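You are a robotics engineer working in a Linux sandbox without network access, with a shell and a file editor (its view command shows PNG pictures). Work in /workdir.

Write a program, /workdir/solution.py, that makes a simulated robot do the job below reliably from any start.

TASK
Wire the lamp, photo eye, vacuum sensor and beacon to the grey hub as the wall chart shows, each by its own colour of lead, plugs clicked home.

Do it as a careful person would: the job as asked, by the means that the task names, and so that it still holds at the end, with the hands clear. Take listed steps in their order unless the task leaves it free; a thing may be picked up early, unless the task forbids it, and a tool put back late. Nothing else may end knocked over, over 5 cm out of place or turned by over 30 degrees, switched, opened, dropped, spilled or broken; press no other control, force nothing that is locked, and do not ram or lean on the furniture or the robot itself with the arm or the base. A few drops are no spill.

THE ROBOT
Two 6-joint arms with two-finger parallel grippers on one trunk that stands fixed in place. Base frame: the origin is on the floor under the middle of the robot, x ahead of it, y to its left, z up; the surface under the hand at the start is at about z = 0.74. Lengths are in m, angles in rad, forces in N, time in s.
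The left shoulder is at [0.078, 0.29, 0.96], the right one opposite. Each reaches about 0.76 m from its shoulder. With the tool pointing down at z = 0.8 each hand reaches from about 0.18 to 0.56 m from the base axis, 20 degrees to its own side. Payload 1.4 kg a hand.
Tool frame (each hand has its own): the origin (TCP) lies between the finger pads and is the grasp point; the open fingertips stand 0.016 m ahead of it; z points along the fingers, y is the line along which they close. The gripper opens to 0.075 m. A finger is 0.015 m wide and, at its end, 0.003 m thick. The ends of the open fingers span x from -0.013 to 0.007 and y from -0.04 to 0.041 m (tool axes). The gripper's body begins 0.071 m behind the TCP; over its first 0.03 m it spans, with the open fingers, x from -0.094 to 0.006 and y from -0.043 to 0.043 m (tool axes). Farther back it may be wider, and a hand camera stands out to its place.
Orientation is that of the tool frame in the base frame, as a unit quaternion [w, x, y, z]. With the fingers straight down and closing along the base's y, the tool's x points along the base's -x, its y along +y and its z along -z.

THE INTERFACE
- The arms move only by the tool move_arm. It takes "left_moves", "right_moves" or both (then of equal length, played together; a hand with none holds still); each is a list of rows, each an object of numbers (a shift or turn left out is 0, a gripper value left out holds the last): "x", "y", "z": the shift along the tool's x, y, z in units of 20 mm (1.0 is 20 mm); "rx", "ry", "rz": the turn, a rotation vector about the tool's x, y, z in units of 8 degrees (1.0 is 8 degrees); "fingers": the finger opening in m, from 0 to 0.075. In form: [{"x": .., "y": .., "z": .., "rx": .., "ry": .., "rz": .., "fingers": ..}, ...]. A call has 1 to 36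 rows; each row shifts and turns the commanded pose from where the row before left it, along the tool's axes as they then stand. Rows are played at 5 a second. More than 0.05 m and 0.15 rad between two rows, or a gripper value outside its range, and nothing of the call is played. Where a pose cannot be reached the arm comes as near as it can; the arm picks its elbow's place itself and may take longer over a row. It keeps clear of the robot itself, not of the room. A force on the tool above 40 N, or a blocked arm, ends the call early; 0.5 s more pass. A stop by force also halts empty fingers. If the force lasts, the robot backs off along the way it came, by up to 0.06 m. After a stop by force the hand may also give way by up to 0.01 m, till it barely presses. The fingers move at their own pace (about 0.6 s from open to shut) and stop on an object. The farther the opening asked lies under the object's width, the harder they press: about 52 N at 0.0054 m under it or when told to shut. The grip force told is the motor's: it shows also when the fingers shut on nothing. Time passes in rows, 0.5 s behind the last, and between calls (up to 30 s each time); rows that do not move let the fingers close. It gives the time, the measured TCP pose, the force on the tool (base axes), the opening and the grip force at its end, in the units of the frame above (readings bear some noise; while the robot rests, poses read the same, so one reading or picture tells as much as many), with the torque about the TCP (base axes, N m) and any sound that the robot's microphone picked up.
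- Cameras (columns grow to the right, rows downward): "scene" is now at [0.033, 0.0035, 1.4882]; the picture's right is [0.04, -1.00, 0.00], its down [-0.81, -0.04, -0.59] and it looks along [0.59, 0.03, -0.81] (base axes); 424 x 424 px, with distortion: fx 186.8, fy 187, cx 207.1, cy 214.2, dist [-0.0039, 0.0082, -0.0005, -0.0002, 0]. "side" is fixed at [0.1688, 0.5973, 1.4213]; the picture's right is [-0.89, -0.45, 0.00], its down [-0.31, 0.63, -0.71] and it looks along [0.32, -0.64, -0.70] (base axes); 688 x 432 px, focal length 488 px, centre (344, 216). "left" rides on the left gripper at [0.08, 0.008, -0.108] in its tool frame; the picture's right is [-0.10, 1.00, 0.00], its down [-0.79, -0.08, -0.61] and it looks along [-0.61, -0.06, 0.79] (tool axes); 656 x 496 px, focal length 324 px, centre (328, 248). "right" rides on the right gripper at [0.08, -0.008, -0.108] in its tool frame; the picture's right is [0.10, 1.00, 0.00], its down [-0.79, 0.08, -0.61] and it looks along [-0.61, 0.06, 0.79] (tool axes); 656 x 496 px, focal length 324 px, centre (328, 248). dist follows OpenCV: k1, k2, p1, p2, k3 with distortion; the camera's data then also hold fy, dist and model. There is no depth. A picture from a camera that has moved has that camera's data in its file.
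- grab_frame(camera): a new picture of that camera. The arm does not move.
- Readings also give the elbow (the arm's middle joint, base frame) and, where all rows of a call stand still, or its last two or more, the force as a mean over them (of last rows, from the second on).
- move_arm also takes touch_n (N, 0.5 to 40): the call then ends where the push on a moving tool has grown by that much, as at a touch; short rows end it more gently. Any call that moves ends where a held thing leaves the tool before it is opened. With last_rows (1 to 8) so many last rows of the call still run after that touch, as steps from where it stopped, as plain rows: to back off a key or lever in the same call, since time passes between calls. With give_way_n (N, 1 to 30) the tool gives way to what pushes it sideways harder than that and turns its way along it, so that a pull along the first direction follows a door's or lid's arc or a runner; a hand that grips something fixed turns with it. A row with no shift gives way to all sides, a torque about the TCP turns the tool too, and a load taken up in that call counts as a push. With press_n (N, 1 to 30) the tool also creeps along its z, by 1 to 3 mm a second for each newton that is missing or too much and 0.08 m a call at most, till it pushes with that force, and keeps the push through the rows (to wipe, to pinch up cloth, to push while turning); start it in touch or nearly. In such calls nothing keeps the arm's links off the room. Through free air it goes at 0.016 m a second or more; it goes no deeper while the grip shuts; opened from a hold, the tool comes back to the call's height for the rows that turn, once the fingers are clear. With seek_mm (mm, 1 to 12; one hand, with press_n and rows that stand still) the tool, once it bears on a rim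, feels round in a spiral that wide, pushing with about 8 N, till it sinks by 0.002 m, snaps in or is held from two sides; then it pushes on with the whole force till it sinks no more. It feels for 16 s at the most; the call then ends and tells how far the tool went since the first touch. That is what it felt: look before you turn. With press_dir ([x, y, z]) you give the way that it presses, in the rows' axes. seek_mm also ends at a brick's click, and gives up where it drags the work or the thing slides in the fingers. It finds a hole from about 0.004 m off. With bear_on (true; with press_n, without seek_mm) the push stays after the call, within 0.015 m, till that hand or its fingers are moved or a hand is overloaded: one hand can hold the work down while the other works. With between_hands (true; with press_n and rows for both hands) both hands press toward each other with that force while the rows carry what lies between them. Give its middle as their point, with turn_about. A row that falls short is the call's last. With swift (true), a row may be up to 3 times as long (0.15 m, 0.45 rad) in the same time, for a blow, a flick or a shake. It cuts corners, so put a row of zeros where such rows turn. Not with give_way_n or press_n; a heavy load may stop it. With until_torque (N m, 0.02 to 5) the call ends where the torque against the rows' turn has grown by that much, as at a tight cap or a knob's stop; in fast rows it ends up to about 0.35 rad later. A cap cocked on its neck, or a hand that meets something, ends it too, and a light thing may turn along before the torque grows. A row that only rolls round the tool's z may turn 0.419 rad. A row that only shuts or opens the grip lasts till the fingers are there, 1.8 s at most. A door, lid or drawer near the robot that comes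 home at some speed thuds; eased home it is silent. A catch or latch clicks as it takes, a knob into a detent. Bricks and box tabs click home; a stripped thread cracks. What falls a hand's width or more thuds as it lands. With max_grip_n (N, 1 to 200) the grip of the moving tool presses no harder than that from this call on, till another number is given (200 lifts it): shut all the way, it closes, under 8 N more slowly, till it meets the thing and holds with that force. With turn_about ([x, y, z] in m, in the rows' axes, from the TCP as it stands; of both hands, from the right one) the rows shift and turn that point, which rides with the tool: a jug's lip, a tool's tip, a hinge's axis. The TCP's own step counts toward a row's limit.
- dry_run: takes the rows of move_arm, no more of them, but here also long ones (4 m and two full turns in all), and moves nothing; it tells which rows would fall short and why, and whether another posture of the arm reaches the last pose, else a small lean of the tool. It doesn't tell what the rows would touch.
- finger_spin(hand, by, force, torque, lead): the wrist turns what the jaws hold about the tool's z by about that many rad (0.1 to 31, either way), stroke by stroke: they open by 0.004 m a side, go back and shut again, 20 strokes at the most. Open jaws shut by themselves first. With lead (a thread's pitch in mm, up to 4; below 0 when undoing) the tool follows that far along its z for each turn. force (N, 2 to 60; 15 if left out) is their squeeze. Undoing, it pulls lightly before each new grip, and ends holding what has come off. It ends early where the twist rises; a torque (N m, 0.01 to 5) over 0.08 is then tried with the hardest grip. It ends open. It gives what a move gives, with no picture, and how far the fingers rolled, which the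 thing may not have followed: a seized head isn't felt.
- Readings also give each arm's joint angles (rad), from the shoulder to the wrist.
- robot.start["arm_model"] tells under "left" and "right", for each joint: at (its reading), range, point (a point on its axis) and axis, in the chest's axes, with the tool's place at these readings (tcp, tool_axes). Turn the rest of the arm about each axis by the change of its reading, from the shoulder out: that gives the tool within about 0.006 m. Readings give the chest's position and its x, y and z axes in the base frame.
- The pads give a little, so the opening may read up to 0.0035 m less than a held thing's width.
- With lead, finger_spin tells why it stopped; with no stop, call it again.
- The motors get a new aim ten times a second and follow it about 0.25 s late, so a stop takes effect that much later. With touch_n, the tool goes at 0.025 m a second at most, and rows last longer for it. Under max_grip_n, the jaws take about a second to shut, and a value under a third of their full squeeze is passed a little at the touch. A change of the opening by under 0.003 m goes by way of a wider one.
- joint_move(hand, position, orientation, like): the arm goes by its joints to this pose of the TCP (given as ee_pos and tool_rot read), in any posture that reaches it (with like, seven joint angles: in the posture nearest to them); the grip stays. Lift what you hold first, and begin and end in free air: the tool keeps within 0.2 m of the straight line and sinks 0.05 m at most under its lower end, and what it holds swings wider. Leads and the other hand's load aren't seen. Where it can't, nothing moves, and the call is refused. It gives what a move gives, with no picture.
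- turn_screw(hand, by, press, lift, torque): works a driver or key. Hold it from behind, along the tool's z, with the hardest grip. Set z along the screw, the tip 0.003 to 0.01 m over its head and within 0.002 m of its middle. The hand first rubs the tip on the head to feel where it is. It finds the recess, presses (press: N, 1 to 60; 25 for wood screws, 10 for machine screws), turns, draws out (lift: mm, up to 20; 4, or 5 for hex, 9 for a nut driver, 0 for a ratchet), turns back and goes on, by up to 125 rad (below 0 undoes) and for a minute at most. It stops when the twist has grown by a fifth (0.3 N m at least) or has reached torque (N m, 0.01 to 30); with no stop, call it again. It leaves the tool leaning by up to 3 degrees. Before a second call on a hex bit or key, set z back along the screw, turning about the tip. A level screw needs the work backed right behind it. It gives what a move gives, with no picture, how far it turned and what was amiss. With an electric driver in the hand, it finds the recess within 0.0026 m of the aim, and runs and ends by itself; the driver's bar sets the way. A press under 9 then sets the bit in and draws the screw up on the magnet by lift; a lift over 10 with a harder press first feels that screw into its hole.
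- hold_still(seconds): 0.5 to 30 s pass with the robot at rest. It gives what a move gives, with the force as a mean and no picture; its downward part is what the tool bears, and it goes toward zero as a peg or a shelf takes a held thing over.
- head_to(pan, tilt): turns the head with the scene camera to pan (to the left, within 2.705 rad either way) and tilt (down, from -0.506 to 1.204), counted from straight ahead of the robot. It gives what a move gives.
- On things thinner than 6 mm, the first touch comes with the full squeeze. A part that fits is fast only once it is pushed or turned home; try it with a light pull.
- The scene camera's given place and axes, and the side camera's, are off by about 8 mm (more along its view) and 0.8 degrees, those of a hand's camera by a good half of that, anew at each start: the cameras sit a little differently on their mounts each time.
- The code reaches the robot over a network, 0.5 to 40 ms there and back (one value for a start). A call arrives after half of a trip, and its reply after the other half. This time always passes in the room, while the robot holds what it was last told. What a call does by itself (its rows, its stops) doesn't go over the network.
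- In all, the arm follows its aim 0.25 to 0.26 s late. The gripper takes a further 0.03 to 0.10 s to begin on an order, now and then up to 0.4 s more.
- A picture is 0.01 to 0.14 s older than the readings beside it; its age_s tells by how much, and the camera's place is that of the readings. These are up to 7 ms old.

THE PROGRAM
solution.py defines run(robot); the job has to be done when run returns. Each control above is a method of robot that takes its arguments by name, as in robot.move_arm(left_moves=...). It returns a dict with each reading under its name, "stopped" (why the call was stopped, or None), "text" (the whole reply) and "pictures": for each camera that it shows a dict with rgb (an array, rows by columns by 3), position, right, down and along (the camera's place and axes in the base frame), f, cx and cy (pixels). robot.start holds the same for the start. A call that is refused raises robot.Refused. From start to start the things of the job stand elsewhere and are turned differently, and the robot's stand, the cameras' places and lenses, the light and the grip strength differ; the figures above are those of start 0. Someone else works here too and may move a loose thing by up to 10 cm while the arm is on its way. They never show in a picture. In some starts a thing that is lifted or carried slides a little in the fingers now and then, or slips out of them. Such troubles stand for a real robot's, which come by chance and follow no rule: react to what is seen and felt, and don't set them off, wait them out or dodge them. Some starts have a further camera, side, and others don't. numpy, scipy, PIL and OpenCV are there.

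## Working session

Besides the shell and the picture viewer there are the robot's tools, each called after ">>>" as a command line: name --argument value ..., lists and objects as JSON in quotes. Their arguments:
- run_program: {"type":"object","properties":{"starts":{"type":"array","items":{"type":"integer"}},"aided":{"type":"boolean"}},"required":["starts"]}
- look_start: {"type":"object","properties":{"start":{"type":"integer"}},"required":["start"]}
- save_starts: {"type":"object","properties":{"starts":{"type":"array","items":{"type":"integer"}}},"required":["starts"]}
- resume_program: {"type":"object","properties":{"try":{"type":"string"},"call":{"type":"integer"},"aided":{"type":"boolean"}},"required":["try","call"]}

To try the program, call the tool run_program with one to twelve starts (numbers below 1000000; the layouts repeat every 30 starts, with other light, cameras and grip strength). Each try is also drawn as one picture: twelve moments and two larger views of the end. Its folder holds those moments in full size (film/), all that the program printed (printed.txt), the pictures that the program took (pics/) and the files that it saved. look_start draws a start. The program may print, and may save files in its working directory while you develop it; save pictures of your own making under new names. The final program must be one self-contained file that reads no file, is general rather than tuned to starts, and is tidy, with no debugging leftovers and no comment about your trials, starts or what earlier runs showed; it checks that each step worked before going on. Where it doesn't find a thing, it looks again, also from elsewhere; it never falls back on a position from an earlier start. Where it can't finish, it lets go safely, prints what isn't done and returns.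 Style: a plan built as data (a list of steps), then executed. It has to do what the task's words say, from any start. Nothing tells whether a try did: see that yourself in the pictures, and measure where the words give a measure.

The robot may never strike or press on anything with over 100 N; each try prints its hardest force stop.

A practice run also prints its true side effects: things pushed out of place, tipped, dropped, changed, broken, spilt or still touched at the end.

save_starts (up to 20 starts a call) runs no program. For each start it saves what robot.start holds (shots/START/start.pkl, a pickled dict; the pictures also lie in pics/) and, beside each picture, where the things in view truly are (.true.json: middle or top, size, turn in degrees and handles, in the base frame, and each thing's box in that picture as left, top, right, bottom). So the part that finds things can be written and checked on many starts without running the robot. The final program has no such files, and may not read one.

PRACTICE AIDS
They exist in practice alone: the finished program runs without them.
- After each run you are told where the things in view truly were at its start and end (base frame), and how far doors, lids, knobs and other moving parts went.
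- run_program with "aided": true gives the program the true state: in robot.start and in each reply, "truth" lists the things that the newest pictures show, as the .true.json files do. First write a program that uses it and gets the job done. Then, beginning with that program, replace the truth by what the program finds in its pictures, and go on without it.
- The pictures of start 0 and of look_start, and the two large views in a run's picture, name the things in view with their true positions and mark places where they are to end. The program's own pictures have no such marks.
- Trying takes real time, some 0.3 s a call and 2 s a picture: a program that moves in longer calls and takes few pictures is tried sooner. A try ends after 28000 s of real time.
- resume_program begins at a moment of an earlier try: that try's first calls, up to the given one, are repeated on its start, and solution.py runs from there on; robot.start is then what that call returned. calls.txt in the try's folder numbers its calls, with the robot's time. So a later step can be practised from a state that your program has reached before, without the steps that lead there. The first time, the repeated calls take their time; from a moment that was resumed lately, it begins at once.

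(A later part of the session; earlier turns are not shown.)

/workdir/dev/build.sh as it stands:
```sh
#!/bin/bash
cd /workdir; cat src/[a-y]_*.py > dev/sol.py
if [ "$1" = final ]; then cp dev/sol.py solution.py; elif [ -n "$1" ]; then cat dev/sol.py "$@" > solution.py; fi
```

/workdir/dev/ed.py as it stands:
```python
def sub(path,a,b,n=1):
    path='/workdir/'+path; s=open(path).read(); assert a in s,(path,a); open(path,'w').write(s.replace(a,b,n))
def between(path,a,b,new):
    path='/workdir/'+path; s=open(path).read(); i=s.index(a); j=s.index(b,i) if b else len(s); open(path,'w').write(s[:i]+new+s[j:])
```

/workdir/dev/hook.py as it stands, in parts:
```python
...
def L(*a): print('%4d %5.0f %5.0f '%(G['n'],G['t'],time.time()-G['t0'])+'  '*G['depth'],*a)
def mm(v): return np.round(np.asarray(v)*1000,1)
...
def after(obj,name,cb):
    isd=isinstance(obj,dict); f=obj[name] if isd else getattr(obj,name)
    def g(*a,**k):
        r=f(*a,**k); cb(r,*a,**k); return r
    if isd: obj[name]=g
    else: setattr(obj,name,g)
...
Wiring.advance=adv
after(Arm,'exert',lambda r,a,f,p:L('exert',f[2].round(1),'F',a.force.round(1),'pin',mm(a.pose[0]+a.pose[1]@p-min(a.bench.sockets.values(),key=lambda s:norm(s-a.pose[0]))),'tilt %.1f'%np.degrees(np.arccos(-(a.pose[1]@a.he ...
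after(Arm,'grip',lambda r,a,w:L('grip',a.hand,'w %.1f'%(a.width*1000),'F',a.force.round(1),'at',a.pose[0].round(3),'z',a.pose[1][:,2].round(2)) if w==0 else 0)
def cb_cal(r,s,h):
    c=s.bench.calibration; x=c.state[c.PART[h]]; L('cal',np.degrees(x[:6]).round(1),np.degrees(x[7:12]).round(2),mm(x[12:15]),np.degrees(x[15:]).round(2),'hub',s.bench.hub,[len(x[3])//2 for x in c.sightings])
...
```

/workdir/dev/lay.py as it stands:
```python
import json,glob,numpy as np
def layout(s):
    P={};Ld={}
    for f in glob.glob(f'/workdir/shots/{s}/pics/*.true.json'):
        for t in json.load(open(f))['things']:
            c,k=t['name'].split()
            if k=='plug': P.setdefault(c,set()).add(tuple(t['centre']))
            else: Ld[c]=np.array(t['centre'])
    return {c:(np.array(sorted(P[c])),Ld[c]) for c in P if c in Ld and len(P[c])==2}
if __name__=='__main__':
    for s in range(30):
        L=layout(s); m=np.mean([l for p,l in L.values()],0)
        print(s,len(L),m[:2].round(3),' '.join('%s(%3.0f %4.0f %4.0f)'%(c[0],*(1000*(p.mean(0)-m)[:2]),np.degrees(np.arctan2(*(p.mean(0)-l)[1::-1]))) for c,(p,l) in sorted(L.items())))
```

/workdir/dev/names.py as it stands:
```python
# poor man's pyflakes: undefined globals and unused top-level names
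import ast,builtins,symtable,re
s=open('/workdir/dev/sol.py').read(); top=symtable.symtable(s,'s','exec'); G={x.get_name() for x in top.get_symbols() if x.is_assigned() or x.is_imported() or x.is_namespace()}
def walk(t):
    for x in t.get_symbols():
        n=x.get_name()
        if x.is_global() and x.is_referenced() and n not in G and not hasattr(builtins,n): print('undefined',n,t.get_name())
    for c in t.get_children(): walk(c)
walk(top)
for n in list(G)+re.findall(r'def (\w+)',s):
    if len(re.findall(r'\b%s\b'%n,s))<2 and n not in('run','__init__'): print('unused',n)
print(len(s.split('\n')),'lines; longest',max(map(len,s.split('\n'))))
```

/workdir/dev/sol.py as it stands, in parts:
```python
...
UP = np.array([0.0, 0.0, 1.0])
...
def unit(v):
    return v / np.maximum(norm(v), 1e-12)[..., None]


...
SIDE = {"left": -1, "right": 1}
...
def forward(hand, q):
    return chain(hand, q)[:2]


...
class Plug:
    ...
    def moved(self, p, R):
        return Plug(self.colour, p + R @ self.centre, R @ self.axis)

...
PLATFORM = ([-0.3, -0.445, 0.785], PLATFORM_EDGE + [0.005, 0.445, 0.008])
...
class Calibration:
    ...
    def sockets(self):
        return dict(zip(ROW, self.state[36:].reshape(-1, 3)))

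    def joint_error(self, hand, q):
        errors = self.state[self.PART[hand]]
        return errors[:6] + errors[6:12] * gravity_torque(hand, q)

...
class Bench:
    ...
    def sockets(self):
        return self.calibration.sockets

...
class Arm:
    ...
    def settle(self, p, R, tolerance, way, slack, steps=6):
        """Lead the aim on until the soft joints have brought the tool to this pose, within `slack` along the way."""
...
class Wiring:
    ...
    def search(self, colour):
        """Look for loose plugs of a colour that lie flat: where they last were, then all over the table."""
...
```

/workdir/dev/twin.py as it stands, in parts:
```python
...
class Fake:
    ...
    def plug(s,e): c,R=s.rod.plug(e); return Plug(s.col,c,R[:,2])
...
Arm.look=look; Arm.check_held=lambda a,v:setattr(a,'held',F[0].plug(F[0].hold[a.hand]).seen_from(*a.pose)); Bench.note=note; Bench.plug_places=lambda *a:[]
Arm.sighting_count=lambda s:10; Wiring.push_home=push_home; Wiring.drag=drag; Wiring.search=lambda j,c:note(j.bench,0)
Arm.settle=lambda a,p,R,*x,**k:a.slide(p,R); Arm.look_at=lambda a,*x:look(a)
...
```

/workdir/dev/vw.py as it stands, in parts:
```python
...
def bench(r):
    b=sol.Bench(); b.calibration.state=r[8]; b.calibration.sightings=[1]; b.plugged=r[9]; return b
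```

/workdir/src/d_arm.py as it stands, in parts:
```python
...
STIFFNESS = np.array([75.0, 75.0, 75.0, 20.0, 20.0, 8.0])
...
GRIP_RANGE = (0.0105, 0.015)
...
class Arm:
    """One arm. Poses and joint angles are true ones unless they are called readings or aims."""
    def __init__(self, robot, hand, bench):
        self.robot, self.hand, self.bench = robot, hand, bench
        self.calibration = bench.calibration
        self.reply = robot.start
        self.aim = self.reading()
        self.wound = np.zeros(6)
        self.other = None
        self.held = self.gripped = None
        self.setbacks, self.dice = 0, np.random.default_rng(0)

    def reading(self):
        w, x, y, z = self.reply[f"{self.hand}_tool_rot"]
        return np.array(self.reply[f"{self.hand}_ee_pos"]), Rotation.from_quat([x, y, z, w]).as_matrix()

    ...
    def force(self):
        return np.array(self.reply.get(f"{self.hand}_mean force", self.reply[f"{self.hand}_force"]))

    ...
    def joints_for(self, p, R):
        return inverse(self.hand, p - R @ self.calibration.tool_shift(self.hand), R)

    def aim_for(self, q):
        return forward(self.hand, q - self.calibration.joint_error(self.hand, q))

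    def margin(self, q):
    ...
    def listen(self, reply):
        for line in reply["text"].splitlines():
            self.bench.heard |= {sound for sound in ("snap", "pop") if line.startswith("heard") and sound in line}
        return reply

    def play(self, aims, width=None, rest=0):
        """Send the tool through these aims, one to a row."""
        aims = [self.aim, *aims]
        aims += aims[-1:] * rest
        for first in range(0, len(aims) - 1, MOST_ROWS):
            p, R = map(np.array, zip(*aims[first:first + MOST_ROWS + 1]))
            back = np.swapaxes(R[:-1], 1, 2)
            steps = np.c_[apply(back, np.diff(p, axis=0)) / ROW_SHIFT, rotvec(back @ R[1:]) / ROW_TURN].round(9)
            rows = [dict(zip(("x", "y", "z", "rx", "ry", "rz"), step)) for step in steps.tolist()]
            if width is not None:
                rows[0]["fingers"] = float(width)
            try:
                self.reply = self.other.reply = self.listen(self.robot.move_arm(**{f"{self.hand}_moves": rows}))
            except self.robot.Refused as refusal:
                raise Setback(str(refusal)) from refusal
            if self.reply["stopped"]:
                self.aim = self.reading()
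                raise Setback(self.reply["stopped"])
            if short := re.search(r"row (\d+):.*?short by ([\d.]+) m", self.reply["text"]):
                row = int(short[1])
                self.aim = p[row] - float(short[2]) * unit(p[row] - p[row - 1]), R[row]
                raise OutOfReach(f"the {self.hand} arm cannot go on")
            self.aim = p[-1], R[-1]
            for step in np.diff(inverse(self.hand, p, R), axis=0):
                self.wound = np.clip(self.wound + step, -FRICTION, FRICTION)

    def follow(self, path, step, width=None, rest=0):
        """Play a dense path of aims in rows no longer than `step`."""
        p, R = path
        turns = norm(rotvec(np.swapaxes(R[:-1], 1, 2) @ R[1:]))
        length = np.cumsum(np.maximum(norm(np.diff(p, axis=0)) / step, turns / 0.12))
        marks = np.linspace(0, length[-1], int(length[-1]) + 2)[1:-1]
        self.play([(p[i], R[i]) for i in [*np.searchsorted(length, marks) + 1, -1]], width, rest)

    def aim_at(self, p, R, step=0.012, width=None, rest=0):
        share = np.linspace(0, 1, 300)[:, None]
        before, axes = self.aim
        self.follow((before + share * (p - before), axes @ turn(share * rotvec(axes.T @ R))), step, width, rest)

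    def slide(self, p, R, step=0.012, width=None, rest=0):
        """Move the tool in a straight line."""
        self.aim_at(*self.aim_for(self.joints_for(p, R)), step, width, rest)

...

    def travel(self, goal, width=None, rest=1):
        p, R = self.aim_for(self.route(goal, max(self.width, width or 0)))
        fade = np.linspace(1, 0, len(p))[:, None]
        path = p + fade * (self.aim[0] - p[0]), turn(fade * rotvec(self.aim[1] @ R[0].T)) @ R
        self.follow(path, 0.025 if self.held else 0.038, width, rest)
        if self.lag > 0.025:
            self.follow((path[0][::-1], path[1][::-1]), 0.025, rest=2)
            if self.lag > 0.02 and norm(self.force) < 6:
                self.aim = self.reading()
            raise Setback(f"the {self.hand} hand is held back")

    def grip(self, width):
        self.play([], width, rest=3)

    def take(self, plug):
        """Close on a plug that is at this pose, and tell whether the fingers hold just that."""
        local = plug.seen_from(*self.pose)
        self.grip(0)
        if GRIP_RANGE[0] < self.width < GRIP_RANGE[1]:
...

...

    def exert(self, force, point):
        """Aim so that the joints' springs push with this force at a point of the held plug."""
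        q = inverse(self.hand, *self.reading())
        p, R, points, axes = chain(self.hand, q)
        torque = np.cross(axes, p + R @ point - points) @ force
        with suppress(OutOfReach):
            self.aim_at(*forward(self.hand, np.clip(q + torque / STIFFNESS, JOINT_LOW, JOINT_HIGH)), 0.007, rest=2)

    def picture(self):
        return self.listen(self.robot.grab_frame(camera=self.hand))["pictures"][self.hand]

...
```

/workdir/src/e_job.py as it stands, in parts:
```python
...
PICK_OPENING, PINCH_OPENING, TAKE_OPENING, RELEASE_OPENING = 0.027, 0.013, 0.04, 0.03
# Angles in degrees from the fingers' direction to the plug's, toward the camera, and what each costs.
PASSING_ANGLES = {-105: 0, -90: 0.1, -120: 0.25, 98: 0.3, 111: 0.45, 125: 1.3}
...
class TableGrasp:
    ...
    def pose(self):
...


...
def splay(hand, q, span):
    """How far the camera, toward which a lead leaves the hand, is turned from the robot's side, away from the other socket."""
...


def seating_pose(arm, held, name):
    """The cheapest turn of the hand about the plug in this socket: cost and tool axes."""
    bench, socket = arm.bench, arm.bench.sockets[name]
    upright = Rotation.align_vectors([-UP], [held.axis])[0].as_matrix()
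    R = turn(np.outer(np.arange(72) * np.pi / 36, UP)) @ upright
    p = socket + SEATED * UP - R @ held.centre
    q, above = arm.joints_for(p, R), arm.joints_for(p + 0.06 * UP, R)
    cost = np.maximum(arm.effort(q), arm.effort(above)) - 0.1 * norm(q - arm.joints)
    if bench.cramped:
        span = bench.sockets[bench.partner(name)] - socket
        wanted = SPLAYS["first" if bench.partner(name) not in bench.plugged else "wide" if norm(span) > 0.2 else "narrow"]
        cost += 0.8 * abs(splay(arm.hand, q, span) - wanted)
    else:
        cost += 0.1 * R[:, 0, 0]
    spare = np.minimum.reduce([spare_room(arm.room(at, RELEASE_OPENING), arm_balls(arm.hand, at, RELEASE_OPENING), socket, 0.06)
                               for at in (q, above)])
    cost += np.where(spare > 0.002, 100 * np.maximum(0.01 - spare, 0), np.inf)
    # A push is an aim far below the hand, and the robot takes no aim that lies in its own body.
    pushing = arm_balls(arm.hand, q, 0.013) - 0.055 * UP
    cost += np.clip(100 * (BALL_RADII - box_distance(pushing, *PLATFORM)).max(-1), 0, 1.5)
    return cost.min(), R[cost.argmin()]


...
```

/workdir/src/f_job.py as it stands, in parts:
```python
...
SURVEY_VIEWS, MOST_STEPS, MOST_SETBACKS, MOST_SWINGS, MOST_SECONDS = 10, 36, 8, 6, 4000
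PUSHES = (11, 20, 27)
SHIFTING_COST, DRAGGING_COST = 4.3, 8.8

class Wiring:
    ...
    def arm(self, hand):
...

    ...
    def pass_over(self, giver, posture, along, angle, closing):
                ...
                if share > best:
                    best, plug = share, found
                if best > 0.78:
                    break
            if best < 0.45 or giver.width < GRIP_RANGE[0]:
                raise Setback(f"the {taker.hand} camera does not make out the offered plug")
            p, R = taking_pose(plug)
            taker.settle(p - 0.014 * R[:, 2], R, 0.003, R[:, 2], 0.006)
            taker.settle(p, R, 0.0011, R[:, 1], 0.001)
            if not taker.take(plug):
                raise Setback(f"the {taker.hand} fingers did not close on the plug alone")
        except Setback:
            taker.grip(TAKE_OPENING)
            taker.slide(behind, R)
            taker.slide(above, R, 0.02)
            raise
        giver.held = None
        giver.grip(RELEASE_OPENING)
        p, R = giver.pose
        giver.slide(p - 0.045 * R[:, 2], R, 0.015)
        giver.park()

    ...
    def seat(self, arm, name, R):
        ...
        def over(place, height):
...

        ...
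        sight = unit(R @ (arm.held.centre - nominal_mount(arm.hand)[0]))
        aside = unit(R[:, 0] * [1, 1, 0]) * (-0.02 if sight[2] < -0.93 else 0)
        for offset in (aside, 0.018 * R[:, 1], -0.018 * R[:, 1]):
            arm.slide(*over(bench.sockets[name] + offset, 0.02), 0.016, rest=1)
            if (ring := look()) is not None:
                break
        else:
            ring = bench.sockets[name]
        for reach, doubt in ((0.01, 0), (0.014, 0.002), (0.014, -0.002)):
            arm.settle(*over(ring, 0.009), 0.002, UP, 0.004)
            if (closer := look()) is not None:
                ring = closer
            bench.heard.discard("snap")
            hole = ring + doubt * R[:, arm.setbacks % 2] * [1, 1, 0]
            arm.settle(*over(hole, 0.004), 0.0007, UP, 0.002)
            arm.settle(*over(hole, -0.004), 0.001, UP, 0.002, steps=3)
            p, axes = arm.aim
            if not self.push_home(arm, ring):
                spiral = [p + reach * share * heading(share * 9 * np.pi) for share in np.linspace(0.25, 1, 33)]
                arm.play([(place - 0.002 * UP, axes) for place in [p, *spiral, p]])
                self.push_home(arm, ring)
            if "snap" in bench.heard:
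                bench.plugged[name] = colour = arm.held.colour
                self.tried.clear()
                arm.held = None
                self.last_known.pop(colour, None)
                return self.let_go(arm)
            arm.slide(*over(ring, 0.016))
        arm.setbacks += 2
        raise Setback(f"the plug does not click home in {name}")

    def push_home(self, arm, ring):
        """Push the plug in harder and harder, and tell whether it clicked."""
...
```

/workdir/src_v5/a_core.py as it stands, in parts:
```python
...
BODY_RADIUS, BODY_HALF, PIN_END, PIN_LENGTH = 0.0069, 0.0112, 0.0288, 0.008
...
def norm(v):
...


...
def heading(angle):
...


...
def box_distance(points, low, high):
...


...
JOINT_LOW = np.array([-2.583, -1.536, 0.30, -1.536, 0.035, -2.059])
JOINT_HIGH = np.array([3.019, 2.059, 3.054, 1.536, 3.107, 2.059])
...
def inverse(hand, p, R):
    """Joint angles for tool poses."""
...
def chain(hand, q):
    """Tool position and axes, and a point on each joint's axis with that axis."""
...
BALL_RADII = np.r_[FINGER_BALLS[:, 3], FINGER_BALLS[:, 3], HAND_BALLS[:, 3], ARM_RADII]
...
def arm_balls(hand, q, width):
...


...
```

```bash
cd /workdir/dev; cat sp.py; cat > pb.py <<'EOF'
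from sol import *
import glob,re
np.set_printoptions(precision=1,suppress=True,linewidth=200)
A=[]
for d in sorted(glob.glob('../runs/01[78]*')+glob.glob('../runs/03[0-2]*')+glob.glob('../runs/03[4-9]*')+glob.glob('../runs/0[4-9]*')):
    try: W={int(w[0]):w for w in np.loadtxt(d+'/wrench.txt',ndmin=2)}
    except Exception: continue
    S=np.loadtxt(d+'/settle.txt',ndmin=2); S={int(s[0]+s[1]):s for s in S if s[2]in(31,21)}
    lines=open(d+'/log.txt').read().split('\n'); snaps=[int(l.split()[0]) for l in lines if 'heard: snap' in l or "snap'" in l]
    out=[]
    for l in lines:
        if m:=re.search(r'exert -11.0 F \[(.*)\] pin \[(.*)\]',l):
            n=int(l.split()[0])
            if n-1 not in S: continue
            n0=int(S[n-1][0]); 
            while n0 not in W: n0-=1
            pin=np.array(m[2].split(),float); h=[k for k in SIDE if SIDE[k]==W[n][1]][0]
            f=lambda n:forward(h,W[n][[2,3,5,6,7,8]]); p,R=f(n); x=unit(R[:,0]*[1,1,0]); y=np.cross(UP,x)
            tip=lambda n:(f(n)[0]+f(n)[1]@[0,0,.035])*1000
            d1=tip(n0+1)-tip(n0); d2=tip(n)-tip(n0); ok=any(n0<=s<=n+3 for s in snaps) or pin[2]<4
            A.append([ok,pin@x,pin@y,pin[2],d1@x,d1@y,d1[2],d2@x,d2@y]); out.append('%s%s(%.1f %.1f|%.1f %.1f %.1f|%.1f %.1f)'%('' if ok else 'FAIL',h[0],pin@x,pin@y,d1@x,d1@y,d1[2],d2@x,d2@y))
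    print(d[8:],*out)
A=np.array(A); print(A[A[:,0]>0].mean(0),A[A[:,0]>0].std(0),A[:,0].sum(),len(A))
EOF
python3 pb.py 2>/dev/null
```

```text
import sys,glob,re
for d in sorted(sum((glob.glob('/workdir/runs/'+g) for g in sys.argv[1:]),[])):
    try: L=open(d+'/log.txt').read().split('\n')
    except Exception: continue
    s=''
    for l in L:
        if m:=re.search(r'> seat (\w)\w+ (\w+)',l): s+=' | %s %s'%(m[1],m[2]); new=1
        if m:=re.search(r'held \w+ a (\S+)',l): a=float(m[1])
        if m:=re.search(r'exert -11.* pin \[\s*(\S+)\s+(\S+)\s+([^\s\]]+)',l):
            if new: s+=' a%.0f'%a; new=0
            s+=' (%s %s %s)'%m.groups()
        if 'heard: snap' in l: s+='!'
    if s: print(d[14:],s)
017_start34
018_start47 l(-0.4 -0.9|-0.4 -2.4 -4.4|-2.0 -2.0) FAILl(1.2 3.1|2.4 4.8 -6.5|2.0 5.7) l(-1.4 1.0|-1.0 -0.8 -5.3|-1.9 0.5) l(-1.2 -1.0|1.1 -0.9 -3.7|-0.7 -1.0) r(-0.5 -0.3|1.0 -0.3 -2.1|-0.9 -1.2) l(-1.0 -0.1|-0.4 0.1 -8.0|-1.0 -0.1) FAILl(0.5 -0.7|2.4 0.7 -6.4|1.3 0.6) l(-2.8 0.2|0.4 -0.2 -7.1|-2.1 0.7) l(-0.6 -0.7|0.8 -0.0 -5.9|-0.6 -0.6) r(-0.8 -0.5|0.5 1.4 -4.9|-1.1 -0.1)
018_start58 l(-1.9 0.1|-1.4 0.0 -6.0|-1.1 -2.6) l(-1.9 -0.1|-1.7 1.8 -3.1|-0.0 1.5) l(-0.6 -0.4|-2.0 -0.6 -5.1|-2.3 -1.2) l(-0.9 -0.8|-0.9 0.8 -2.4|-0.1 0.0) r(-1.6 0.5|-5.2 -2.6 -2.3|-4.9 -2.0) r(1.4 0.1|-0.2 -0.0 -1.2|0.7 -0.2) r(0.8 0.3|1.0 0.0 -4.3|0.5 0.4) r(0.9 -0.8|-0.9 -0.5 -3.6|-0.8 -1.1)
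030_start61 l(0.4 1.0|0.6 0.0 -4.3|-1.0 0.9) l(-0.4 0.7|1.0 -0.1 -6.0|-1.4 0.3) l(0.7 -2.5|1.5 0.3 -6.9|1.4 -1.4) l(-1.0 1.2|1.3 0.4 -5.9|-0.7 1.7) r(-0.8 0.0|0.8 1.8 -3.2|-0.5 0.5) r(-1.0 -0.9|-1.1 -0.4 -6.0|-2.2 -0.6) r(-0.4 -1.1|-1.0 1.4 -6.2|-0.6 0.4) FAILr(-4.5 -2.3|-2.2 -0.3 -3.2|-3.8 -1.3) FAILr(-1.3 -0.5|-0.9 -1.1 -4.1|-1.9 -1.6) r(-0.3 0.7|1.2 0.5 -4.8|0.0 0.5)
030_start70 r(1.9 2.2|-1.1 1.1 -2.0|1.9 3.0) l(2.1 -0.0|0.3 0.3 -6.3|2.2 0.9) l(2.5 -0.7|0.8 -1.0 -6.1|1.8 1.2) l(-0.1 -0.1|-2.5 -0.2 -4.4|0.0 1.2) r(-1.9 -0.9|-0.1 -1.9 -1.3|-1.7 -0.8) l(-3.3 1.2|2.1 0.4 -2.6|-3.0 1.7) r(-0.4 1.4|1.0 -0.1 -5.8|0.1 -0.4) r(0.8 -0.7|-0.5 1.1 -4.5|1.1 -1.1)
031_start61 l(0.2 -1.4|-1.6 1.3 -6.4|-0.4 0.5) l(-0.5 0.1|-1.5 1.1 -3.1|-1.0 0.6) FAILl(-1.6 2.9|0.6 2.5 -4.1|-0.6 3.0) FAILl(1.0 -0.0|0.9 0.3 -6.6|1.0 1.0) FAILl(-0.4 1.7|-0.6 1.6 -5.4|-0.2 2.5) FAILl(-0.8 1.6|-1.1 2.3 -6.1|-0.9 3.0) FAILl(-1.1 1.3|-1.2 1.9 -6.7|-0.8 2.3) FAILr(-1.3 -1.6|0.1 0.9 -4.9|-0.9 -1.4) FAILr(-1.1 -1.7|-1.0 -0.2 -4.3|-1.2 -0.8) r(0.0 0.2|0.6 -1.2 -1.1|0.7 0.9) r(-0.0 0.2|1.0 -0.4 -5.5|1.8 2.2) r(0.4 0.5|1.3 -1.0 -6.1|2.6 1.6) l(-0.2 -1.5|-0.6 -0.3 -7.5|-0.9 -1.2) l(1.3 1.0|-1.9 -0.3 -4.3|0.8 1.9) r(3.3 3.0|0.4 -1.0 -3.3|0.7 -0.2) r(-0.2 -1.6|0.7 1.1 -5.0|-0.9 0.1) r(3.3 -1.6|0.1 0.4 -6.2|0.0 -0.6) r(1.6 -1.0|0.3 0.1 -3.4|1.9 -1.5)
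032_start59 FAILl(-0.4 -4.6|0.2 -4.3 -3.0|0.2 -3.7) FAILl(0.9 -4.5|-0.2 -5.5 -4.1|-0.9 -4.8) FAILl(-2.3 -3.5|0.9 -4.2 -4.7|0.2 -4.2) FAILl(0.5 0.7|-0.2 0.1 -6.0|-0.2 0.2) FAILl(0.6 0.5|0.6 0.3 -5.0|-1.4 2.2) FAILr(-0.6 -0.0|-2.3 -0.5 -2.8|-1.4 0.0) r(2.3 -0.6|0.8 1.1 -4.4|2.4 -0.5) FAILr(-3.1 0.4|-2.4 2.3 -3.4|-2.5 1.8) r(1.2 -0.3|-0.6 -1.9 -5.5|1.3 -1.5) l(-0.9 -0.6|-0.6 -0.9 -6.7|-1.3 -1.1) r(-0.1 -0.2|0.2 0.4 -5.0|-0.2 0.1) r(0.2 0.5|-1.0 1.5 -2.1|0.7 0.7) FAILl(-2.2 -3.3|-2.6 -1.3 -4.8|-1.4 -2.2) l(2.2 -0.7|-0.4 0.3 -4.0|1.8 -0.5) r(-0.4 -0.4|-0.2 0.5 -6.0|-1.5 -0.5)
[ 1.   0.  -0.1  3.3 -0.2  0.  -4.6 -0.2  0. ] [0.  1.4 1.  1.8 1.3 1.  1.7 1.5 1.2] 50.0 69
```

```bash
cd /workdir; cp -r src src_v6; cd dev; cat > e.py <<'EOF'
from ed import *
A='src/d_arm.py'
sub(A,'''        self.aim = self.reading()
        self.wound = np.zeros(6)
''','''        self.aim, self.astray = self.reading(), False
        self.wound = np.zeros(6)
''')
sub(A,'''    def aim_for(self, q):
        return forward(self.hand, q - self.calibration.joint_error(self.hand, q))
''','''    def readings_at(self, q):
        return q - self.calibration.joint_error(self.hand, q)

    def aim_for(self, q):
        return forward(self.hand, self.readings_at(q))

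    def sprung(self, readings, push, point):
        """The joint aims with which the joints' springs push down at a point that is given in tool axes."""
        p, R, points, axes = chain(self.hand, readings)
        torque = np.cross(axes, (p + R @ point)[..., None, :] - points) @ (-push * UP)
        return np.clip(readings + torque / STIFFNESS, JOINT_LOW, JOINT_HIGH)
''')
sub(A,'''            if self.reply["stopped"]:
                self.aim = self.reading()
''','''            if self.reply["stopped"]:
                self.aim, self.astray = self.reading(), True
''')
sub(A,'''                self.aim = p[row] - float(short[2]) * unit(p[row] - p[row - 1]), R[row]
''','''                self.aim, self.astray = (p[row] - float(short[2]) * unit(p[row] - p[row - 1]), R[row]), True
''')
sub(A,'''    def follow(self, path''','''    def anchor(self):
        """Rows are relative, and the robot drops what it cannot reach of them; so agree on the aim afresh."""
        if not self.astray:
            return
        aim, told = self.reading(), [list(self.reply[f"{self.hand}_{name}"]) for name in ("ee_pos", "tool_rot", "joint angles")]
        with suppress(self.robot.Refused):
            reply = self.robot.joint_move(hand=self.hand, position=told[0], orientation=told[1], like=told[2])
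            self.reply = self.other.reply = self.listen(reply)
            self.aim, self.astray, self.wound = aim, False, np.zeros(6)
        if self.lag > 0.02 and norm(self.force) < 6:
            self.aim = self.reading()

    def follow(self, path''')
sub(A,'''    def travel(self, goal, width=None, rest=1):
''','''    def travel(self, goal, width=None, rest=1):
        self.anchor()
''')
sub(A,'''            if self.lag > 0.02 and norm(self.force) < 6:
                self.aim = self.reading()
            raise Setback''','''            self.astray = True
            raise Setback''')
between(A,'    def exert(self','    def picture(self','''    def exert(self, push, point):
        self.astray = True
        with suppress(OutOfReach):
            self.aim_at(*forward(self.hand, self.sprung(inverse(self.hand, *self.reading()), push, point)), 0.007, rest=2)

    def rub(self, p, R, reach, point):
        """Lead the tool round this pose in a spiral at its present height, pushing down lightly."""
        share = np.r_[0, 0, np.linspace(0.25, 1, 32), 0, 0]
        places = p * [1, 1, 0] + self.pose[0][2] * UP + reach * share[:, None] * heading(9 * np.pi * share)
        aims = list(zip(*forward(self.hand, self.sprung(self.readings_at(self.joints_for(places, R)), 5, point))))
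        with suppress(OutOfReach):
            self.aim_at(*aims[0])
            self.play(aims)

''')
E='src/e_job.py'
sub(E,'''    pushing = arm_balls(arm.hand, q, 0.013) - 0.055 * UP
    cost += np.clip(100 * (BALL_RADII - box_distance(pushing, *PLATFORM)).max(-1), 0, 1.5)
''','''    pushing = arm_balls(arm.hand, arm.sprung(arm.readings_at(q), PUSHES[1], held.centre), 0.013)
    cost += np.clip(100 * (BALL_RADII + 0.004 - box_distance(pushing, *PLATFORM)).max(-1), 0, 2.5)
''')
sub(E,'''# Angles in degrees from''','''PUSHES = (11, 20, 27)
# Angles in degrees from''')
F='src/f_job.py'
sub(F,'PUSHES = (11, 20, 27)\n','')
sub(F,'''            taker.settle(p, R, 0.0011, R[:, 1], 0.001)
            if not taker.take(plug):
''','''            taker.settle(p, R, 0.0011, R[:, 1], 0.001)
            if not taker.take(plug) and taker.width > GRIP_RANGE[1]:
                taker.grip(TAKE_OPENING)
                taker.settle(p - 0.004 * plug.axis, R, 0.0011, R[:, 1], 0.001)
                taker.take(plug.moved(-0.002 * plug.axis, np.eye(3)))
            if not taker.held:
''')
sub(F,'''            arm.settle(*over(hole, 0.004), 0.0007, UP, 0.002)
            arm.settle(*over(hole, -0.004), 0.001, UP, 0.002, steps=3)
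            p, axes = arm.aim
            if not self.push_home(arm, ring):
                spiral = [p + reach * share * heading(share * 9 * np.pi) for share in np.linspace(0.25, 1, 33)]
                arm.play([(place - 0.002 * UP, axes) for place in [p, *spiral, p]])
                self.push_home(arm, ring)
''','''            arm.settle(*over(hole, 0.0025), 0.0007, UP, 0.0015)
            arm.settle(*over(hole, -0.004), 0.001, UP, 0.002, steps=2)
            if not self.push_home(arm, ring):
                arm.rub(*over(ring, 0), reach, arm.held.centre + PIN_END * arm.held.axis)
                self.push_home(arm, ring)
''')
sub(F,'''            arm.slide(*over(ring, 0.016))
''','''            arm.slide(*over(ring, 0.016))
            arm.anchor()
''')
sub(F,"for reach, doubt in ((0.01, 0), (0.014, 0.002), (0.014, -0.002)):","for reach, doubt in ((0.009, 0), (0.012, 0.002), (0.012, -0.002)):")
sub('dev/hook.py',"L('exert',f[2].round(1),","L('exert','%.1f'%(0-f),")
sub('dev/hook.py',"def cb_cal","""_anc=Arm.anchor
def anc(a):
    if a.astray: lag=a.lag; p=a.reading()[0]; _anc(a); L('anchor',a.hand,'lag',mm(lag),'moved',mm(a.reading()[0]-p),'REFUSED' if a.astray else '')
Arm.anchor=anc
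after(Arm,'rub',lambda r,a,p,R,x,c:L('rub','F',a.force.round(1),'pin',mm(a.pose[0]+a.pose[1]@c+PIN_LENGTH*UP-min(a.bench.sockets.values(),key=lambda s:norm(s-a.pose[0])))))
def cb_cal""")
sub('dev/twin.py',"Arm.sighting_count=lambda s:10;","Arm.anchor=lambda s:0; Arm.sighting_count=lambda s:10;")
EOF
python3 e.py; ./build.sh; sed -n '/^def inverse/,/^def joint_margin/p' ../src/a_core.py; python3 twin.py "many([(l,c,1) for l in (11,29) for c in LONG+SHORT])"
```

```text
def inverse(hand, p, R):
    """Joint angles for tool poses."""
    side = SIDE[hand]
    wrist = p + R @ WRIST - arm_base(hand)
    azimuth = np.arctan2(wrist[..., 1], wrist[..., 0])
    out, x, z = heading(azimuth), R[..., 0], R[..., 2]
    pitch = np.arctan2(-z[..., 2], dot(z, out))
    swing = np.arcsin(np.clip(dot(z, np.cross(UP, out)), -1, 1))
    r = dot(wrist, out) - 0.02 - WRIST_LINK * np.cos(pitch)
    h = wrist[..., 2] + WRIST_LINK * np.sin(pitch)
    d, rise = np.hypot(r, h), np.arctan2(h, r)
    upper, lower = (np.arccos(np.clip((a * a + d * d - b * b) / (2 * a * d), -1, 1))
                    for a, b in ((UPPER_ARM, FOREARM), (FOREARM, UPPER_ARM)))
    shoulder = np.pi / 2 - rise - upper
    level = -out * np.sin(pitch)[..., None] - UP * np.cos(pitch)[..., None]
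    roll = np.arctan2(dot(np.cross(level, x), z), dot(level, x))
    return np.stack([side * azimuth, shoulder, lower - rise - shoulder + ELBOW_ZERO,
                     pitch - lower + rise - WRIST_ZERO, np.pi / 2 - side * swing, side * roll], -1)


def chain(hand, q):
    """Tool position and axes, and a point on each joint's axis with that axis."""
    side = SIDE[hand]
    out = heading(side * q[..., 0])
    across = np.cross(UP, out)
    _, q2, q3, q4, q5, q6 = np.moveaxis(q[..., None], -2, 0)

    def ray(dip):
        return out * np.cos(dip) - UP * np.sin(dip)

    slope = q2 + q3 - ELBOW_ZERO
    pitch, swing, roll = slope + q4 + WRIST_ZERO, side * (np.pi / 2 - q5), side * q6
    base = arm_base(hand) + 0 * out
    shoulder = base + 0.02 * out
    elbow = shoulder + UPPER_ARM * ray(q2 - np.pi / 2)
    cuff = elbow + FOREARM * ray(slope)
    wrist = cuff + WRIST_LINK * ray(pitch)
    z = ray(pitch) * np.cos(swing) + across * np.sin(swing)
    level = ray(pitch + np.pi / 2)
    x = level * np.cos(roll) + np.cross(z, level) * np.sin(roll)
    R = np.stack([x, np.cross(z, x), z], -1)
    points = np.stack([base, shoulder, elbow, cuff, wrist, wrist], -2)
    axes = np.stack([side * UP + 0 * out, across, across, across, side * level, side * z], -2)
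    return wrist - R @ WRIST, R, points, axes


def forward(hand, q):
    return chain(hand, q)[:2]


def joint_margin(q):
11 red    p1 x 0.211 0l>lamp   a -0  72> 120 c120 | 1l>X2     a  1 108> 225 c225 S 105| apex   1 z   0 near  -2 gap  37 n53 
11 green  p1 x 0.211 0l>X3     a -8  93> 126 c110 | 1r>beacon a -8 258> 250 c250 S 124| apex   3 z   0 near  -1 gap  39 n64 
11 yellow p1 x 0.211 1l>X1     a -8 290> 225 c240 | 0l>eye    a -0 242> 200 c245 S  25| apex -14 z   9 near -14 gap   2 n53 
11 blue   p1 x 0.211 0r>vacuum a -8 257> 242 c250 | 1r>X4     a -8 239> 257 c250 S -15| apex  11 z  -1 near  -0 gap  53 n53 
29 red    p1 x 0.224 0l>lamp   a -0  81>  77 c 85 | 1l>X2     a -7  98> 240 c240 S 163| apex   1 z  -0 near  -2 gap  48 n53 
29 green  p1 x 0.224 0l>X3     a -0 100>  90 c 90 | 1r>beacon a  1 239> 255 c255 S 165| apex   1 z   1 near  -2 gap  46 n64 
29 yellow p1 x 0.224 0l>X1     a -0 269> 233 c240 | 1l>eye    a -0 198> 225 c270 S   8| apex  -1 z  20 near  -3 gap  60 n53 
29 blue   p1 x 0.224 1r>vacuum a -0 269> 275 c275 | 0r>X4     a -0 252> 270 c270 S   5| apex  12 z   0 near   0 gap  66 n53 
red 2 undone 0 side 0 touch 0 apex 1; yellow 2 undone 0 side 2 touch 1 apex -8; green 2 undone 0 side 0 touch 0 apex 2; blue 2 undone 0 side 0 touch 0 apex 12;
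```

```bash
cd /workdir/dev; python3 twin.py "trial(['yellow'],0,2)" | cut -c1-130; python3 twin.py "trial(['red','green','blue'],1)"
```

```text
 1 yellow p0 x 0.218 0l>X1     a -0 263> 220 c235 | 1l>eye    a -0 167> 218 c255 S   2| apex  -1 z  21 near  -2 gap  59 n53 
11 yellow p1 x 0.211 1l>X1     a -8 290> 225 c240 | 0l>eye    a -0 242> 200 c245 S  25| apex -14 z   9 near -14 gap   2 n53 
17 yellow p2 x 0.220 0l>X1     a -0 257> 240 c240 | 1l>eye    a -0 203> 200 c260 S  40| apex   3 z  20 near  -0 gap  60 n53 
29 yellow p3 x 0.224 0l>X1     a -1 269> 233 c240 | 1l>eye    a -0 199> 225 c270 S   8| apex -14 z   9 near -14 gap   2 n53 
 7 yellow p0 x 0.226 0l>X1     a -0 270> 230 c245 | 1l>eye    a -0 170> 215 c275 S  15| apex   4 z  21 near  -0 gap  68 n53 
 3 yellow p1 x 0.231 0l>X1     a -0 271> 210 c255 | 1l>eye    a -1 145> 283 c275 S -73| apex  13 z   1 near  -0 gap  72 n65 
26 yellow p2 x 0.260 0r>X1     a -0 272> 290 c290 | 1r>eye    a -0 242> 265 c265 S  25| apex  12 z  16 near  -0 gap 102 n53 
 4 yellow p3 x 0.269 0r>X1     a -0 261> 290 c290 | 1l>eye    a -0 157> 208 c260 S  82| apex  12 z   2 near  -0 gap 111 n52 
21 yellow p0 x 0.234 0r>X1     a 15 279> 275 c275 | 1r>eye    a 30 214> 320 c305 S -45| apex  13 z  13 near  -0 gap  76 n53 
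 6 yellow p1 x 0.242 0l>X1     a -0 262> 215 c260 | 1l>eye    a -0 197> 248 c285 S -33| apex   0 z  20 near  -2 gap  79 n53 
12 yellow p2 x 0.244 0r>X1     a 15 260> 290 c290 | 1r>eye    a 30 227> 315 c300 S -25| apex  12 z  16 near  -0 gap  85 n53 
 5 yellow p3 x 0.276 0r>X1     a -0 274> 290 c290 | 1l>eye    a -0 151> 215 c260 S  75| apex  14 z   5 near  -0 gap 118 n64 
 1 yellow p1 x 0.218 0l>X1     a -0 263> 220 c235 | 1l>eye    a -0 195> 210 c255 S  10| apex -15 z   8 near -15 gap   2 n53 
11 yellow p2 x 0.211 1l>X1     a -8 290> 225 c240 | 0l>eye    a -0 151> 238 c245 S -13| apex  -5 z  21 near  -6 gap  51 n65 
17 yellow p3 x 0.220 0l>X1     a -0 257> 225 c240 | 1l>eye    a -0 169> 215 c260 S  10| apex  13 z   4 near  -0 gap  62 n53 
29 yellow p0 x 0.224 0l>X1     a -1 269> 233 c240 | 1l>eye    a -0 194> 225 c270 S   8| apex   6 z  20 near  -0 gap  66 n53 
 7 yellow p1 x 0.226 0l>X1     a -0 270> 230 c245 | 1l>eye    a -0 169> 262 c275 S -32| apex  12 z   0 near  -0 gap  68 n53 
 3 yellow p2 x 0.231 0l>X1     a -0 271> 210 c255 | 1l>eye    a -1 152> 276 c275 S -66| apex   1 z  20 near  -1 gap  70 n65 
26 yellow p3 x 0.260 0r>X1     a -0 272> 290 c290 | 1r>eye    a -0 237> 265 c265 S  25| apex  13 z   4 near  -0 gap 102 n53 
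 4 yellow p0 x 0.269 0r>X1     a -0 261> 290 c290 | 1l>eye    a -0 175> 223 c260 S  67| apex  13 z   9 near  -0 gap 111 n52 
21 yellow p1 x 0.234 0r>X1     a 15 279> 275 c275 | 1l>eye    a -0 213> 233 c270 S  42| apex  12 z  -0 near  -0 gap  76 n52 
 6 yellow p2 x 0.242 0l>X1     a -0 262> 215 c260 | 1l>eye    a -0 191> 241 c285 S -26| apex   2 z  20 near  -0 gap  83 n53 
12 yellow p3 x 0.244 0r>X1     a 15 260> 290 c290 | 1r>eye    a 30 212> 315 c300 S -25| apex  13 z   4 near  -0 gap  85 n53 
 5 yellow p0 x 0.276 0r>X1     a -0 274> 290 c290 | 1l>eye    a -0 219> 200 c260 S  90| apex  13 z   8 near  -0 gap 118 n52 
yellow 24 undone 0 side 4 touch 3 apex 6;
17 red    p2 x 0.220 0l>lamp   a -0  92>  90 c 90 | 1r>X2     a -1 100> 260 c245 S 170| apex   3 z   2 near  -4 gap  19 n52 
26 red    p2 x 0.260 0l>lamp   a -0  83>  70 c 70 | 1r>X2     a -1  87> 270 c255 S 200| apex   2 z   2 near  -5 gap  54 n52 
12 red    p2 x 0.244 0l>lamp   a -0  76>  75 c 75 | 1r>X2     a -1  92> 270 c255 S 195| apex   3 z   2 near  -5 gap  37 n52 
21 green  p0 x 0.234 0l>X3     a -0  83>  78 c 85 S -78| apex  10 z  -2 near   0 gap  76 n127 drag;
red 12 undone 0 side 3 touch 0 apex 3; green 12 undone 1 side 0 touch 0 apex 4; blue 12 undone 0 side 0 touch 0 apex 12;
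```

```bash
cd /workdir/dev; cat > e.py <<'EOF'
from ed import *
E='src/e_job.py'
sub(E,"        cost += 0.8 * abs(splay(arm.hand, q, span) - wanted)\n","        cost += np.interp(abs(splay(arm.hand, q, span) - wanted), [0, 0.35, 0.9, 6], [0, 0.25, 1.8, 5])\n")
sub(E,"BALL_RADII + 0.004 - box_distance(pushing, *PLATFORM)).max(-1), 0, 2.5)","BALL_RADII + 0.003 - box_distance(pushing, *PLATFORM)).max(-1), 0, 2)")
sub(E,"np.clip(100 * (BALL_RADII + 0.003","np.clip(70 * (BALL_RADII + 0.003")
EOF
python3 e.py; ./build.sh; python3 twin.py "trial(['yellow'],0,2)" | cut -c1-130; python3 twin.py "trial(['red','green','blue'],0)" | cut -c1-130
```

```text
 1 yellow p0 x 0.218 0r>X1     a 15 263> 270 c270 | 1l>eye    a -0 200> 215 c260 S  55| apex   9 z  18 near  -0 gap  60 n52 
11 yellow p1 x 0.211 0r>X1     a 30 290> 293 c285 | 1l>eye    a -8 243> 200 c260 S  93| apex  13 z  -0 near  -0 gap  53 n52 
17 yellow p2 x 0.220 0r>X1     a 15 257> 270 c270 | 1l>eye    a -0 204> 205 c265 S  65| apex   9 z  18 near  -0 gap  62 n52 
29 yellow p3 x 0.224 0r>X1     a 15 269> 278 c270 | 1l>eye    a -0 212> 255 c270 S  23| apex  -4 z  22 near  -6 gap  60 n52 
 7 yellow p0 x 0.226 0l>X1     a -9 270> 240 c255 | 1l>eye    a -0 173> 215 c275 S  25| apex   6 z  20 near  -0 gap  68 n53 
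 3 yellow p1 x 0.231 0l>X1     a -8 271> 220 c265 | 1l>eye    a -1 144> 288 c280 S -68| apex  13 z   1 near  -0 gap  72 n65 
26 yellow p2 x 0.260 0r>X1     a -0 272> 290 c290 | 1r>eye    a 15 242> 290 c290 S  -0| apex  12 z  15 near  -0 gap 102 n53 
 4 yellow p3 x 0.269 0r>X1     a -0 261> 290 c290 | 1l>eye    a -8 157> 213 c265 S  77| apex  12 z   3 near  -0 gap 111 n52 
21 yellow p0 x 0.234 0r>X1     a 15 279> 275 c275 | 1r>eye    a 30 214> 320 c305 S -45| apex  13 z  13 near  -0 gap  76 n53 
 6 yellow p1 x 0.242 0l>X1     a -9 262> 225 c270 | 1l>eye    a -0 197> 253 c290 S -28| apex   4 z  20 near  -0 gap  83 n53 
12 yellow p2 x 0.244 0r>X1     a 15 260> 290 c290 | 1r>eye    a 30 227> 320 c305 S -30| apex  12 z  16 near  -0 gap  85 n53 
 5 yellow p3 x 0.276 0r>X1     a -0 274> 290 c290 | 1l>eye    a -0 151> 220 c265 S  70| apex  14 z   4 near  -0 gap 118 n64 
 1 yellow p1 x 0.218 0r>X1     a 15 263> 270 c270 | 1l>eye    a -0 197> 245 c260 S  25| apex  13 z   0 near  -0 gap  60 n52 
11 yellow p2 x 0.211 0r>X1     a 30 290> 293 c285 | 1l>eye    a -0 239> 220 c265 S  73| apex  13 z  11 near  -0 gap  53 n64 
17 yellow p3 x 0.220 0r>X1     a 15 257> 270 c270 | 1l>eye    a -0 195> 205 c265 S  65| apex  13 z   3 near  -0 gap  62 n52 
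29 yellow p0 x 0.224 0r>X1     a 15 269> 278 c270 | 1l>eye    a -0 209> 210 c270 S  68| apex  13 z  12 near  -0 gap  66 n52 
 7 yellow p1 x 0.226 0l>X1     a -8 270> 240 c255 | 1l>eye    a -0 170> 262 c275 S -22| apex  12 z  -0 near  -0 gap  68 n53 
 3 yellow p2 x 0.231 0l>X1     a -8 271> 220 c265 | 1l>eye    a -1 154> 281 c280 S -61| apex   2 z  20 near  -1 gap  70 n65 
26 yellow p3 x 0.260 0r>X1     a -0 272> 290 c290 | 1r>eye    a 15 237> 290 c290 S   0| apex  14 z   4 near  -0 gap 102 n53 
 4 yellow p0 x 0.269 0r>X1     a -0 261> 290 c290 | 1l>eye    a -0 175> 223 c260 S  67| apex  13 z   9 near  -0 gap 111 n52 
21 yellow p1 x 0.234 0r>X1     a 15 279> 275 c275 | 1l>eye    a -0 213> 233 c270 S  42| apex  12 z  -0 near  -0 gap  76 n52 
 6 yellow p2 x 0.242 0l>X1     a -8 262> 225 c270 | 1l>eye    a -0 191> 246 c290 S -21| apex   3 z  21 near  -0 gap  84 n53 
12 yellow p3 x 0.244 0r>X1     a 15 260> 290 c290 | 1r>eye    a 30 212> 320 c305 S -30| apex  14 z   4 near  -0 gap  85 n53 
 5 yellow p0 x 0.276 0r>X1     a -0 274> 290 c290 | 1r>eye    a 15 219> 290 c275 S   0| apex   8 z  20 near  -0 gap 118 n53 
yellow 24 undone 0 side 1 touch 0 apex 10;
 1 red    p0 x 0.218 0l>lamp   a -0  77>  90 c 90 | 1r>X2     a -1  96> 270 c255 S 180| apex   3 z   3 near  -2 gap  44 n52 
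11 red    p1 x 0.211 0l>lamp   a -8  72> 105 c105 | 1l>X2     a -7 102> 235 c235 S 130| apex   2 z  -0 near  -2 gap  37 n53 
17 red    p2 x 0.220 0l>lamp   a -0  92>  90 c 90 | 1r>X2     a -1 100> 255 c240 S 165| apex   3 z   1 near  -4 gap  22 n52 
29 red    p3 x 0.224 0l>lamp   a -0  81>  77 c 85 | 1l>X2     a -7  95> 240 c240 S 163| apex   2 z   3 near  -1 gap  57 n53 
 7 red    p0 x 0.226 0l>lamp   a -0 100>  85 c 85 | 1l>X2     a  0 102> 256 c240 S 171| apex   3 z   4 near  -1 gap  58 n53 
 3 red    p1 x 0.231 0l>lamp   a -0  96>  90 c 90 | 1l>X2     a  1 122> 253 c245 S 163| apex   3 z   1 near  -0 gap  72 n53 
26 red    p2 x 0.260 0l>lamp   a -0  83>  70 c 70 | 1r>X2     a -1  87> 270 c255 S 200| apex   2 z   2 near  -5 gap  54 n52 
 4 red    p3 x 0.269 0l>lamp   a -0  97>  70 c 70 | 1l>X2     a  1 107> 243 c235 S 173| apex   2 z   2 near  -1 gap 102 n53 
21 red    p0 x 0.234 0l>lamp   a -0  92>  80 c 80 | 1l>X2     a  0  97> 243 c235 S 163| apex   4 z   4 near  -1 gap  67 n53 
 6 red    p1 x 0.242 0l>lamp   a -8  72>  98 c 90 | 1l>X2     a  0 119> 258 c250 S 160| apex   2 z   1 near  -0 gap  84 n53 
12 red    p2 x 0.244 0l>lamp   a -0  76>  70 c 70 | 1r>X2     a -1  90> 270 c255 S 200| apex   2 z   2 near  -5 gap  37 n52 
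 5 red    p3 x 0.276 0l>lamp   a -0  67>  70 c 70 | 1l>X2     a  1  94> 235 c235 S 165| apex   2 z   3 near  -1 gap 110 n53 
 1 green  p0 x 0.218 0l>X3     a -0  85>  90 c 90 | 1r>beacon a  0 201> 239 c255 S 149| apex   5 z   5 near  -0 gap  61 n64 
11 green  p1 x 0.211 0l>X3     a -8  93> 121 c105 | 1r>beacon a -8 258> 250 c250 S 129| apex   3 z   0 near  -2 gap  38 n64 
17 green  p2 x 0.220 0l>X3     a -0  75>  90 c 90 | 1r>beacon a  0 110> 263 c255 S 173| apex   3 z   1 near  -2 gap  38 n52 
29 green  p3 x 0.224 0l>X3     a -0 100>  90 c 90 | 1r>beacon a  1 224> 247 c255 S 157| apex   3 z   3 near  -1 gap  60 n64 
 7 green  p0 x 0.226 0l>X3     a -0  98>  91 c 90 | 1r>beacon a  0 212> 300 c255 S 209| apex   3 z   4 near  -1 gap  55 n64 
 3 green  p1 x 0.231 0l>X3     a -0  82> 101 c 85 | 1l>beacon a-58 171> 240 c223 S 139| apex   2 z   1 near  -1 gap  60 n42 
26 green  p2 x 0.260 0l>X3     a 15  74>  78 c 70 | 1r>beacon a  1 191> 253 c255 S 175| apex   4 z   1 near  -2 gap  85 n66 
 4 green  p3 x 0.269 1l>X3     a -0  68>  70 c 70 | 0r>beacon a  1 136> 315 c255 S 245| apex   7 z   4 near   0 gap 111 n52 
21 green  p0 x 0.234 0l>X3     a -0  83>  78 c 85 S -78| apex  10 z  -2 near   0 gap  76 n127 drag;
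 6 green  p1 x 0.242 0l>X3     a -0 109>  97 c 80 | 1l>beacon a-58 195> 220 c221 S 123| apex   3 z   0 near  -1 gap  75 n42 
12 green  p2 x 0.244 0l>X3     a 15 117>  86 c 70 | 1r>beacon a  0 194> 246 c255 S 160| apex   5 z   2 near  -2 gap  69 n102 
 5 green  p3 x 0.276 0l>X3     a -0  69>  70 c 70 | 1r>beacon a  2 231> 270 c255 S 200| apex   2 z   2 near  -1 gap 108 n64 
 1 blue   p0 x 0.218 1r>vacuum a -0 290> 270 c270 | 0r>X4     a -0 246> 270 c270 S   0| apex   1 z  22 near  -0 gap  61 n53 
11 blue   p1 x 0.211 0r>vacuum a -0 257> 257 c265 | 1r>X4     a -8 238> 262 c255 S  -5| apex  12 z  -1 near  -0 gap  53 n53 
17 blue   p2 x 0.220 0r>vacuum a -0 275> 270 c270 | 1r>X4     a -0 254> 270 c270 S  -0| apex  13 z   9 near  -0 gap  62 n53 
29 blue   p3 x 0.224 1r>vacuum a -0 269> 275 c275 | 0r>X4     a -0 251> 270 c270 S   5| apex  14 z   6 near  -0 gap  66 n53 
 7 blue   p0 x 0.226 0r>vacuum a 15 251> 269 c285 | 1r>X4     a -0 235> 277 c270 S  -8| apex  13 z  10 near  -0 gap  68 n53 
 3 blue   p1 x 0.231 0r>vacuum a -0 242> 312 c275 | 1r>X4     a -0 231> 296 c275 S  16| apex  13 z  -1 near  -0 gap  72 n53 
26 blue   p2 x 0.260 0r>vacuum a -0 257> 289 c290 | 1r>X4     a -0 251> 266 c290 S  23| apex  13 z   6 near  -0 gap 102 n53 
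 4 blue   p3 x 0.269 0r>vacuum a 15 249> 266 c290 | 1r>X4     a -0 233> 274 c290 S  -8| apex  13 z   3 near  -0 gap 111 n53 
21 blue   p0 x 0.234 0r>vacuum a -0 256> 285 c285 | 1r>X4     a -0 237> 282 c275 S   3| apex  14 z   9 near  -0 gap  76 n53 
 6 blue   p1 x 0.242 0r>vacuum a -0 257> 277 c285 | 1r>X4     a -0 242> 280 c280 S  -3| apex  12 z  -1 near  -0 gap  84 n65 
12 blue   p2 x 0.244 0r>vacuum a -0 273> 290 c290 | 1r>X4     a -0 250> 300 c285 S -10| apex  14 z   9 near  -0 gap  85 n53 
 5 blue   p3 x 0.276 1r>vacuum a -0 291> 290 c290 | 0r>X4     a -0 254> 290 c290 S  -0| apex  14 z   7 near   0 gap 118 n53 
red 12 undone 0 side 3 touch 0 apex 3; green 12 undone 1 side 0 touch 0 apex 4; blue 12 undone 0 side 0 touch 0 apex 12;
```

```bash
cd /workdir; echo 'SIDEPICS=False' > /tmp/saved.py; dev/build.sh dev/hook.py /tmp/saved.py; python3 dev/names.py; cat dev/sm.py
```

```text
1874 lines; longest 129
import sys,glob,re
# compact story of each run
AB={'pick':'P','pass_over':'H','seat':'S','put_down':'DOWN','drag':'DRAG','inspect':'I','press_again':'REPRESS','comb':'COMB','unhook':'UNHOOK','sweep':'SWEEP'}
for d in sorted(sum((glob.glob('/workdir/runs/'+a) for a in sys.argv[1:]),[])):
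    out=[];n=0
    for l in open(d+'/log.txt'):
        m=re.match(r'\s*(\d+)\s+(\d+)\s+(\d+)\s+(.*)',l)
        if not m and l.lstrip().startswith('['): continue
        if not m:
            t=l.strip().replace('; trying again','').replace('the ','');t=t.split('setback: ')[-1]
            out.append('!%s:[%s]'%(n,t[:44])); continue
        n,ts,tr,r=m.groups(); w=r.split()
        if w[0]=='>':
            if w[1]=='connect': out.append('\n  %s %s:'%(n,w[2]))
            elif w[1] in AB: out.append(AB[w[1]]+(w[2][0]+w[3][:3] if w[1]=='seat' else ''))
        elif w[0]=='grasp': out[-1]+=w[1][0]+w[9]+('' if w[5]=='17.5' else '/s'+w[5])
        elif w[0]=='exert' and w[1].startswith('-11'): out[-1]+='.'
        elif w[0]=='TEXT':
            if 'snap' in r: out[-1]+='*'
            x=[t for t in eval(r[5:]) if t!='heard: snap' and not t.startswith('stops so far')]
            if x: out.append('<%s %s>'%(n,x[0][:50]))
        elif w[0]=='END': out.append('\n  END %s calls %ss real %ss missing %s'%(n,ts,tr,r[4:r.index('{')]))
    print(d.split('/')[-1],'\n'.join(x[:520] for x in ' '.join(out).split('\n')))
```

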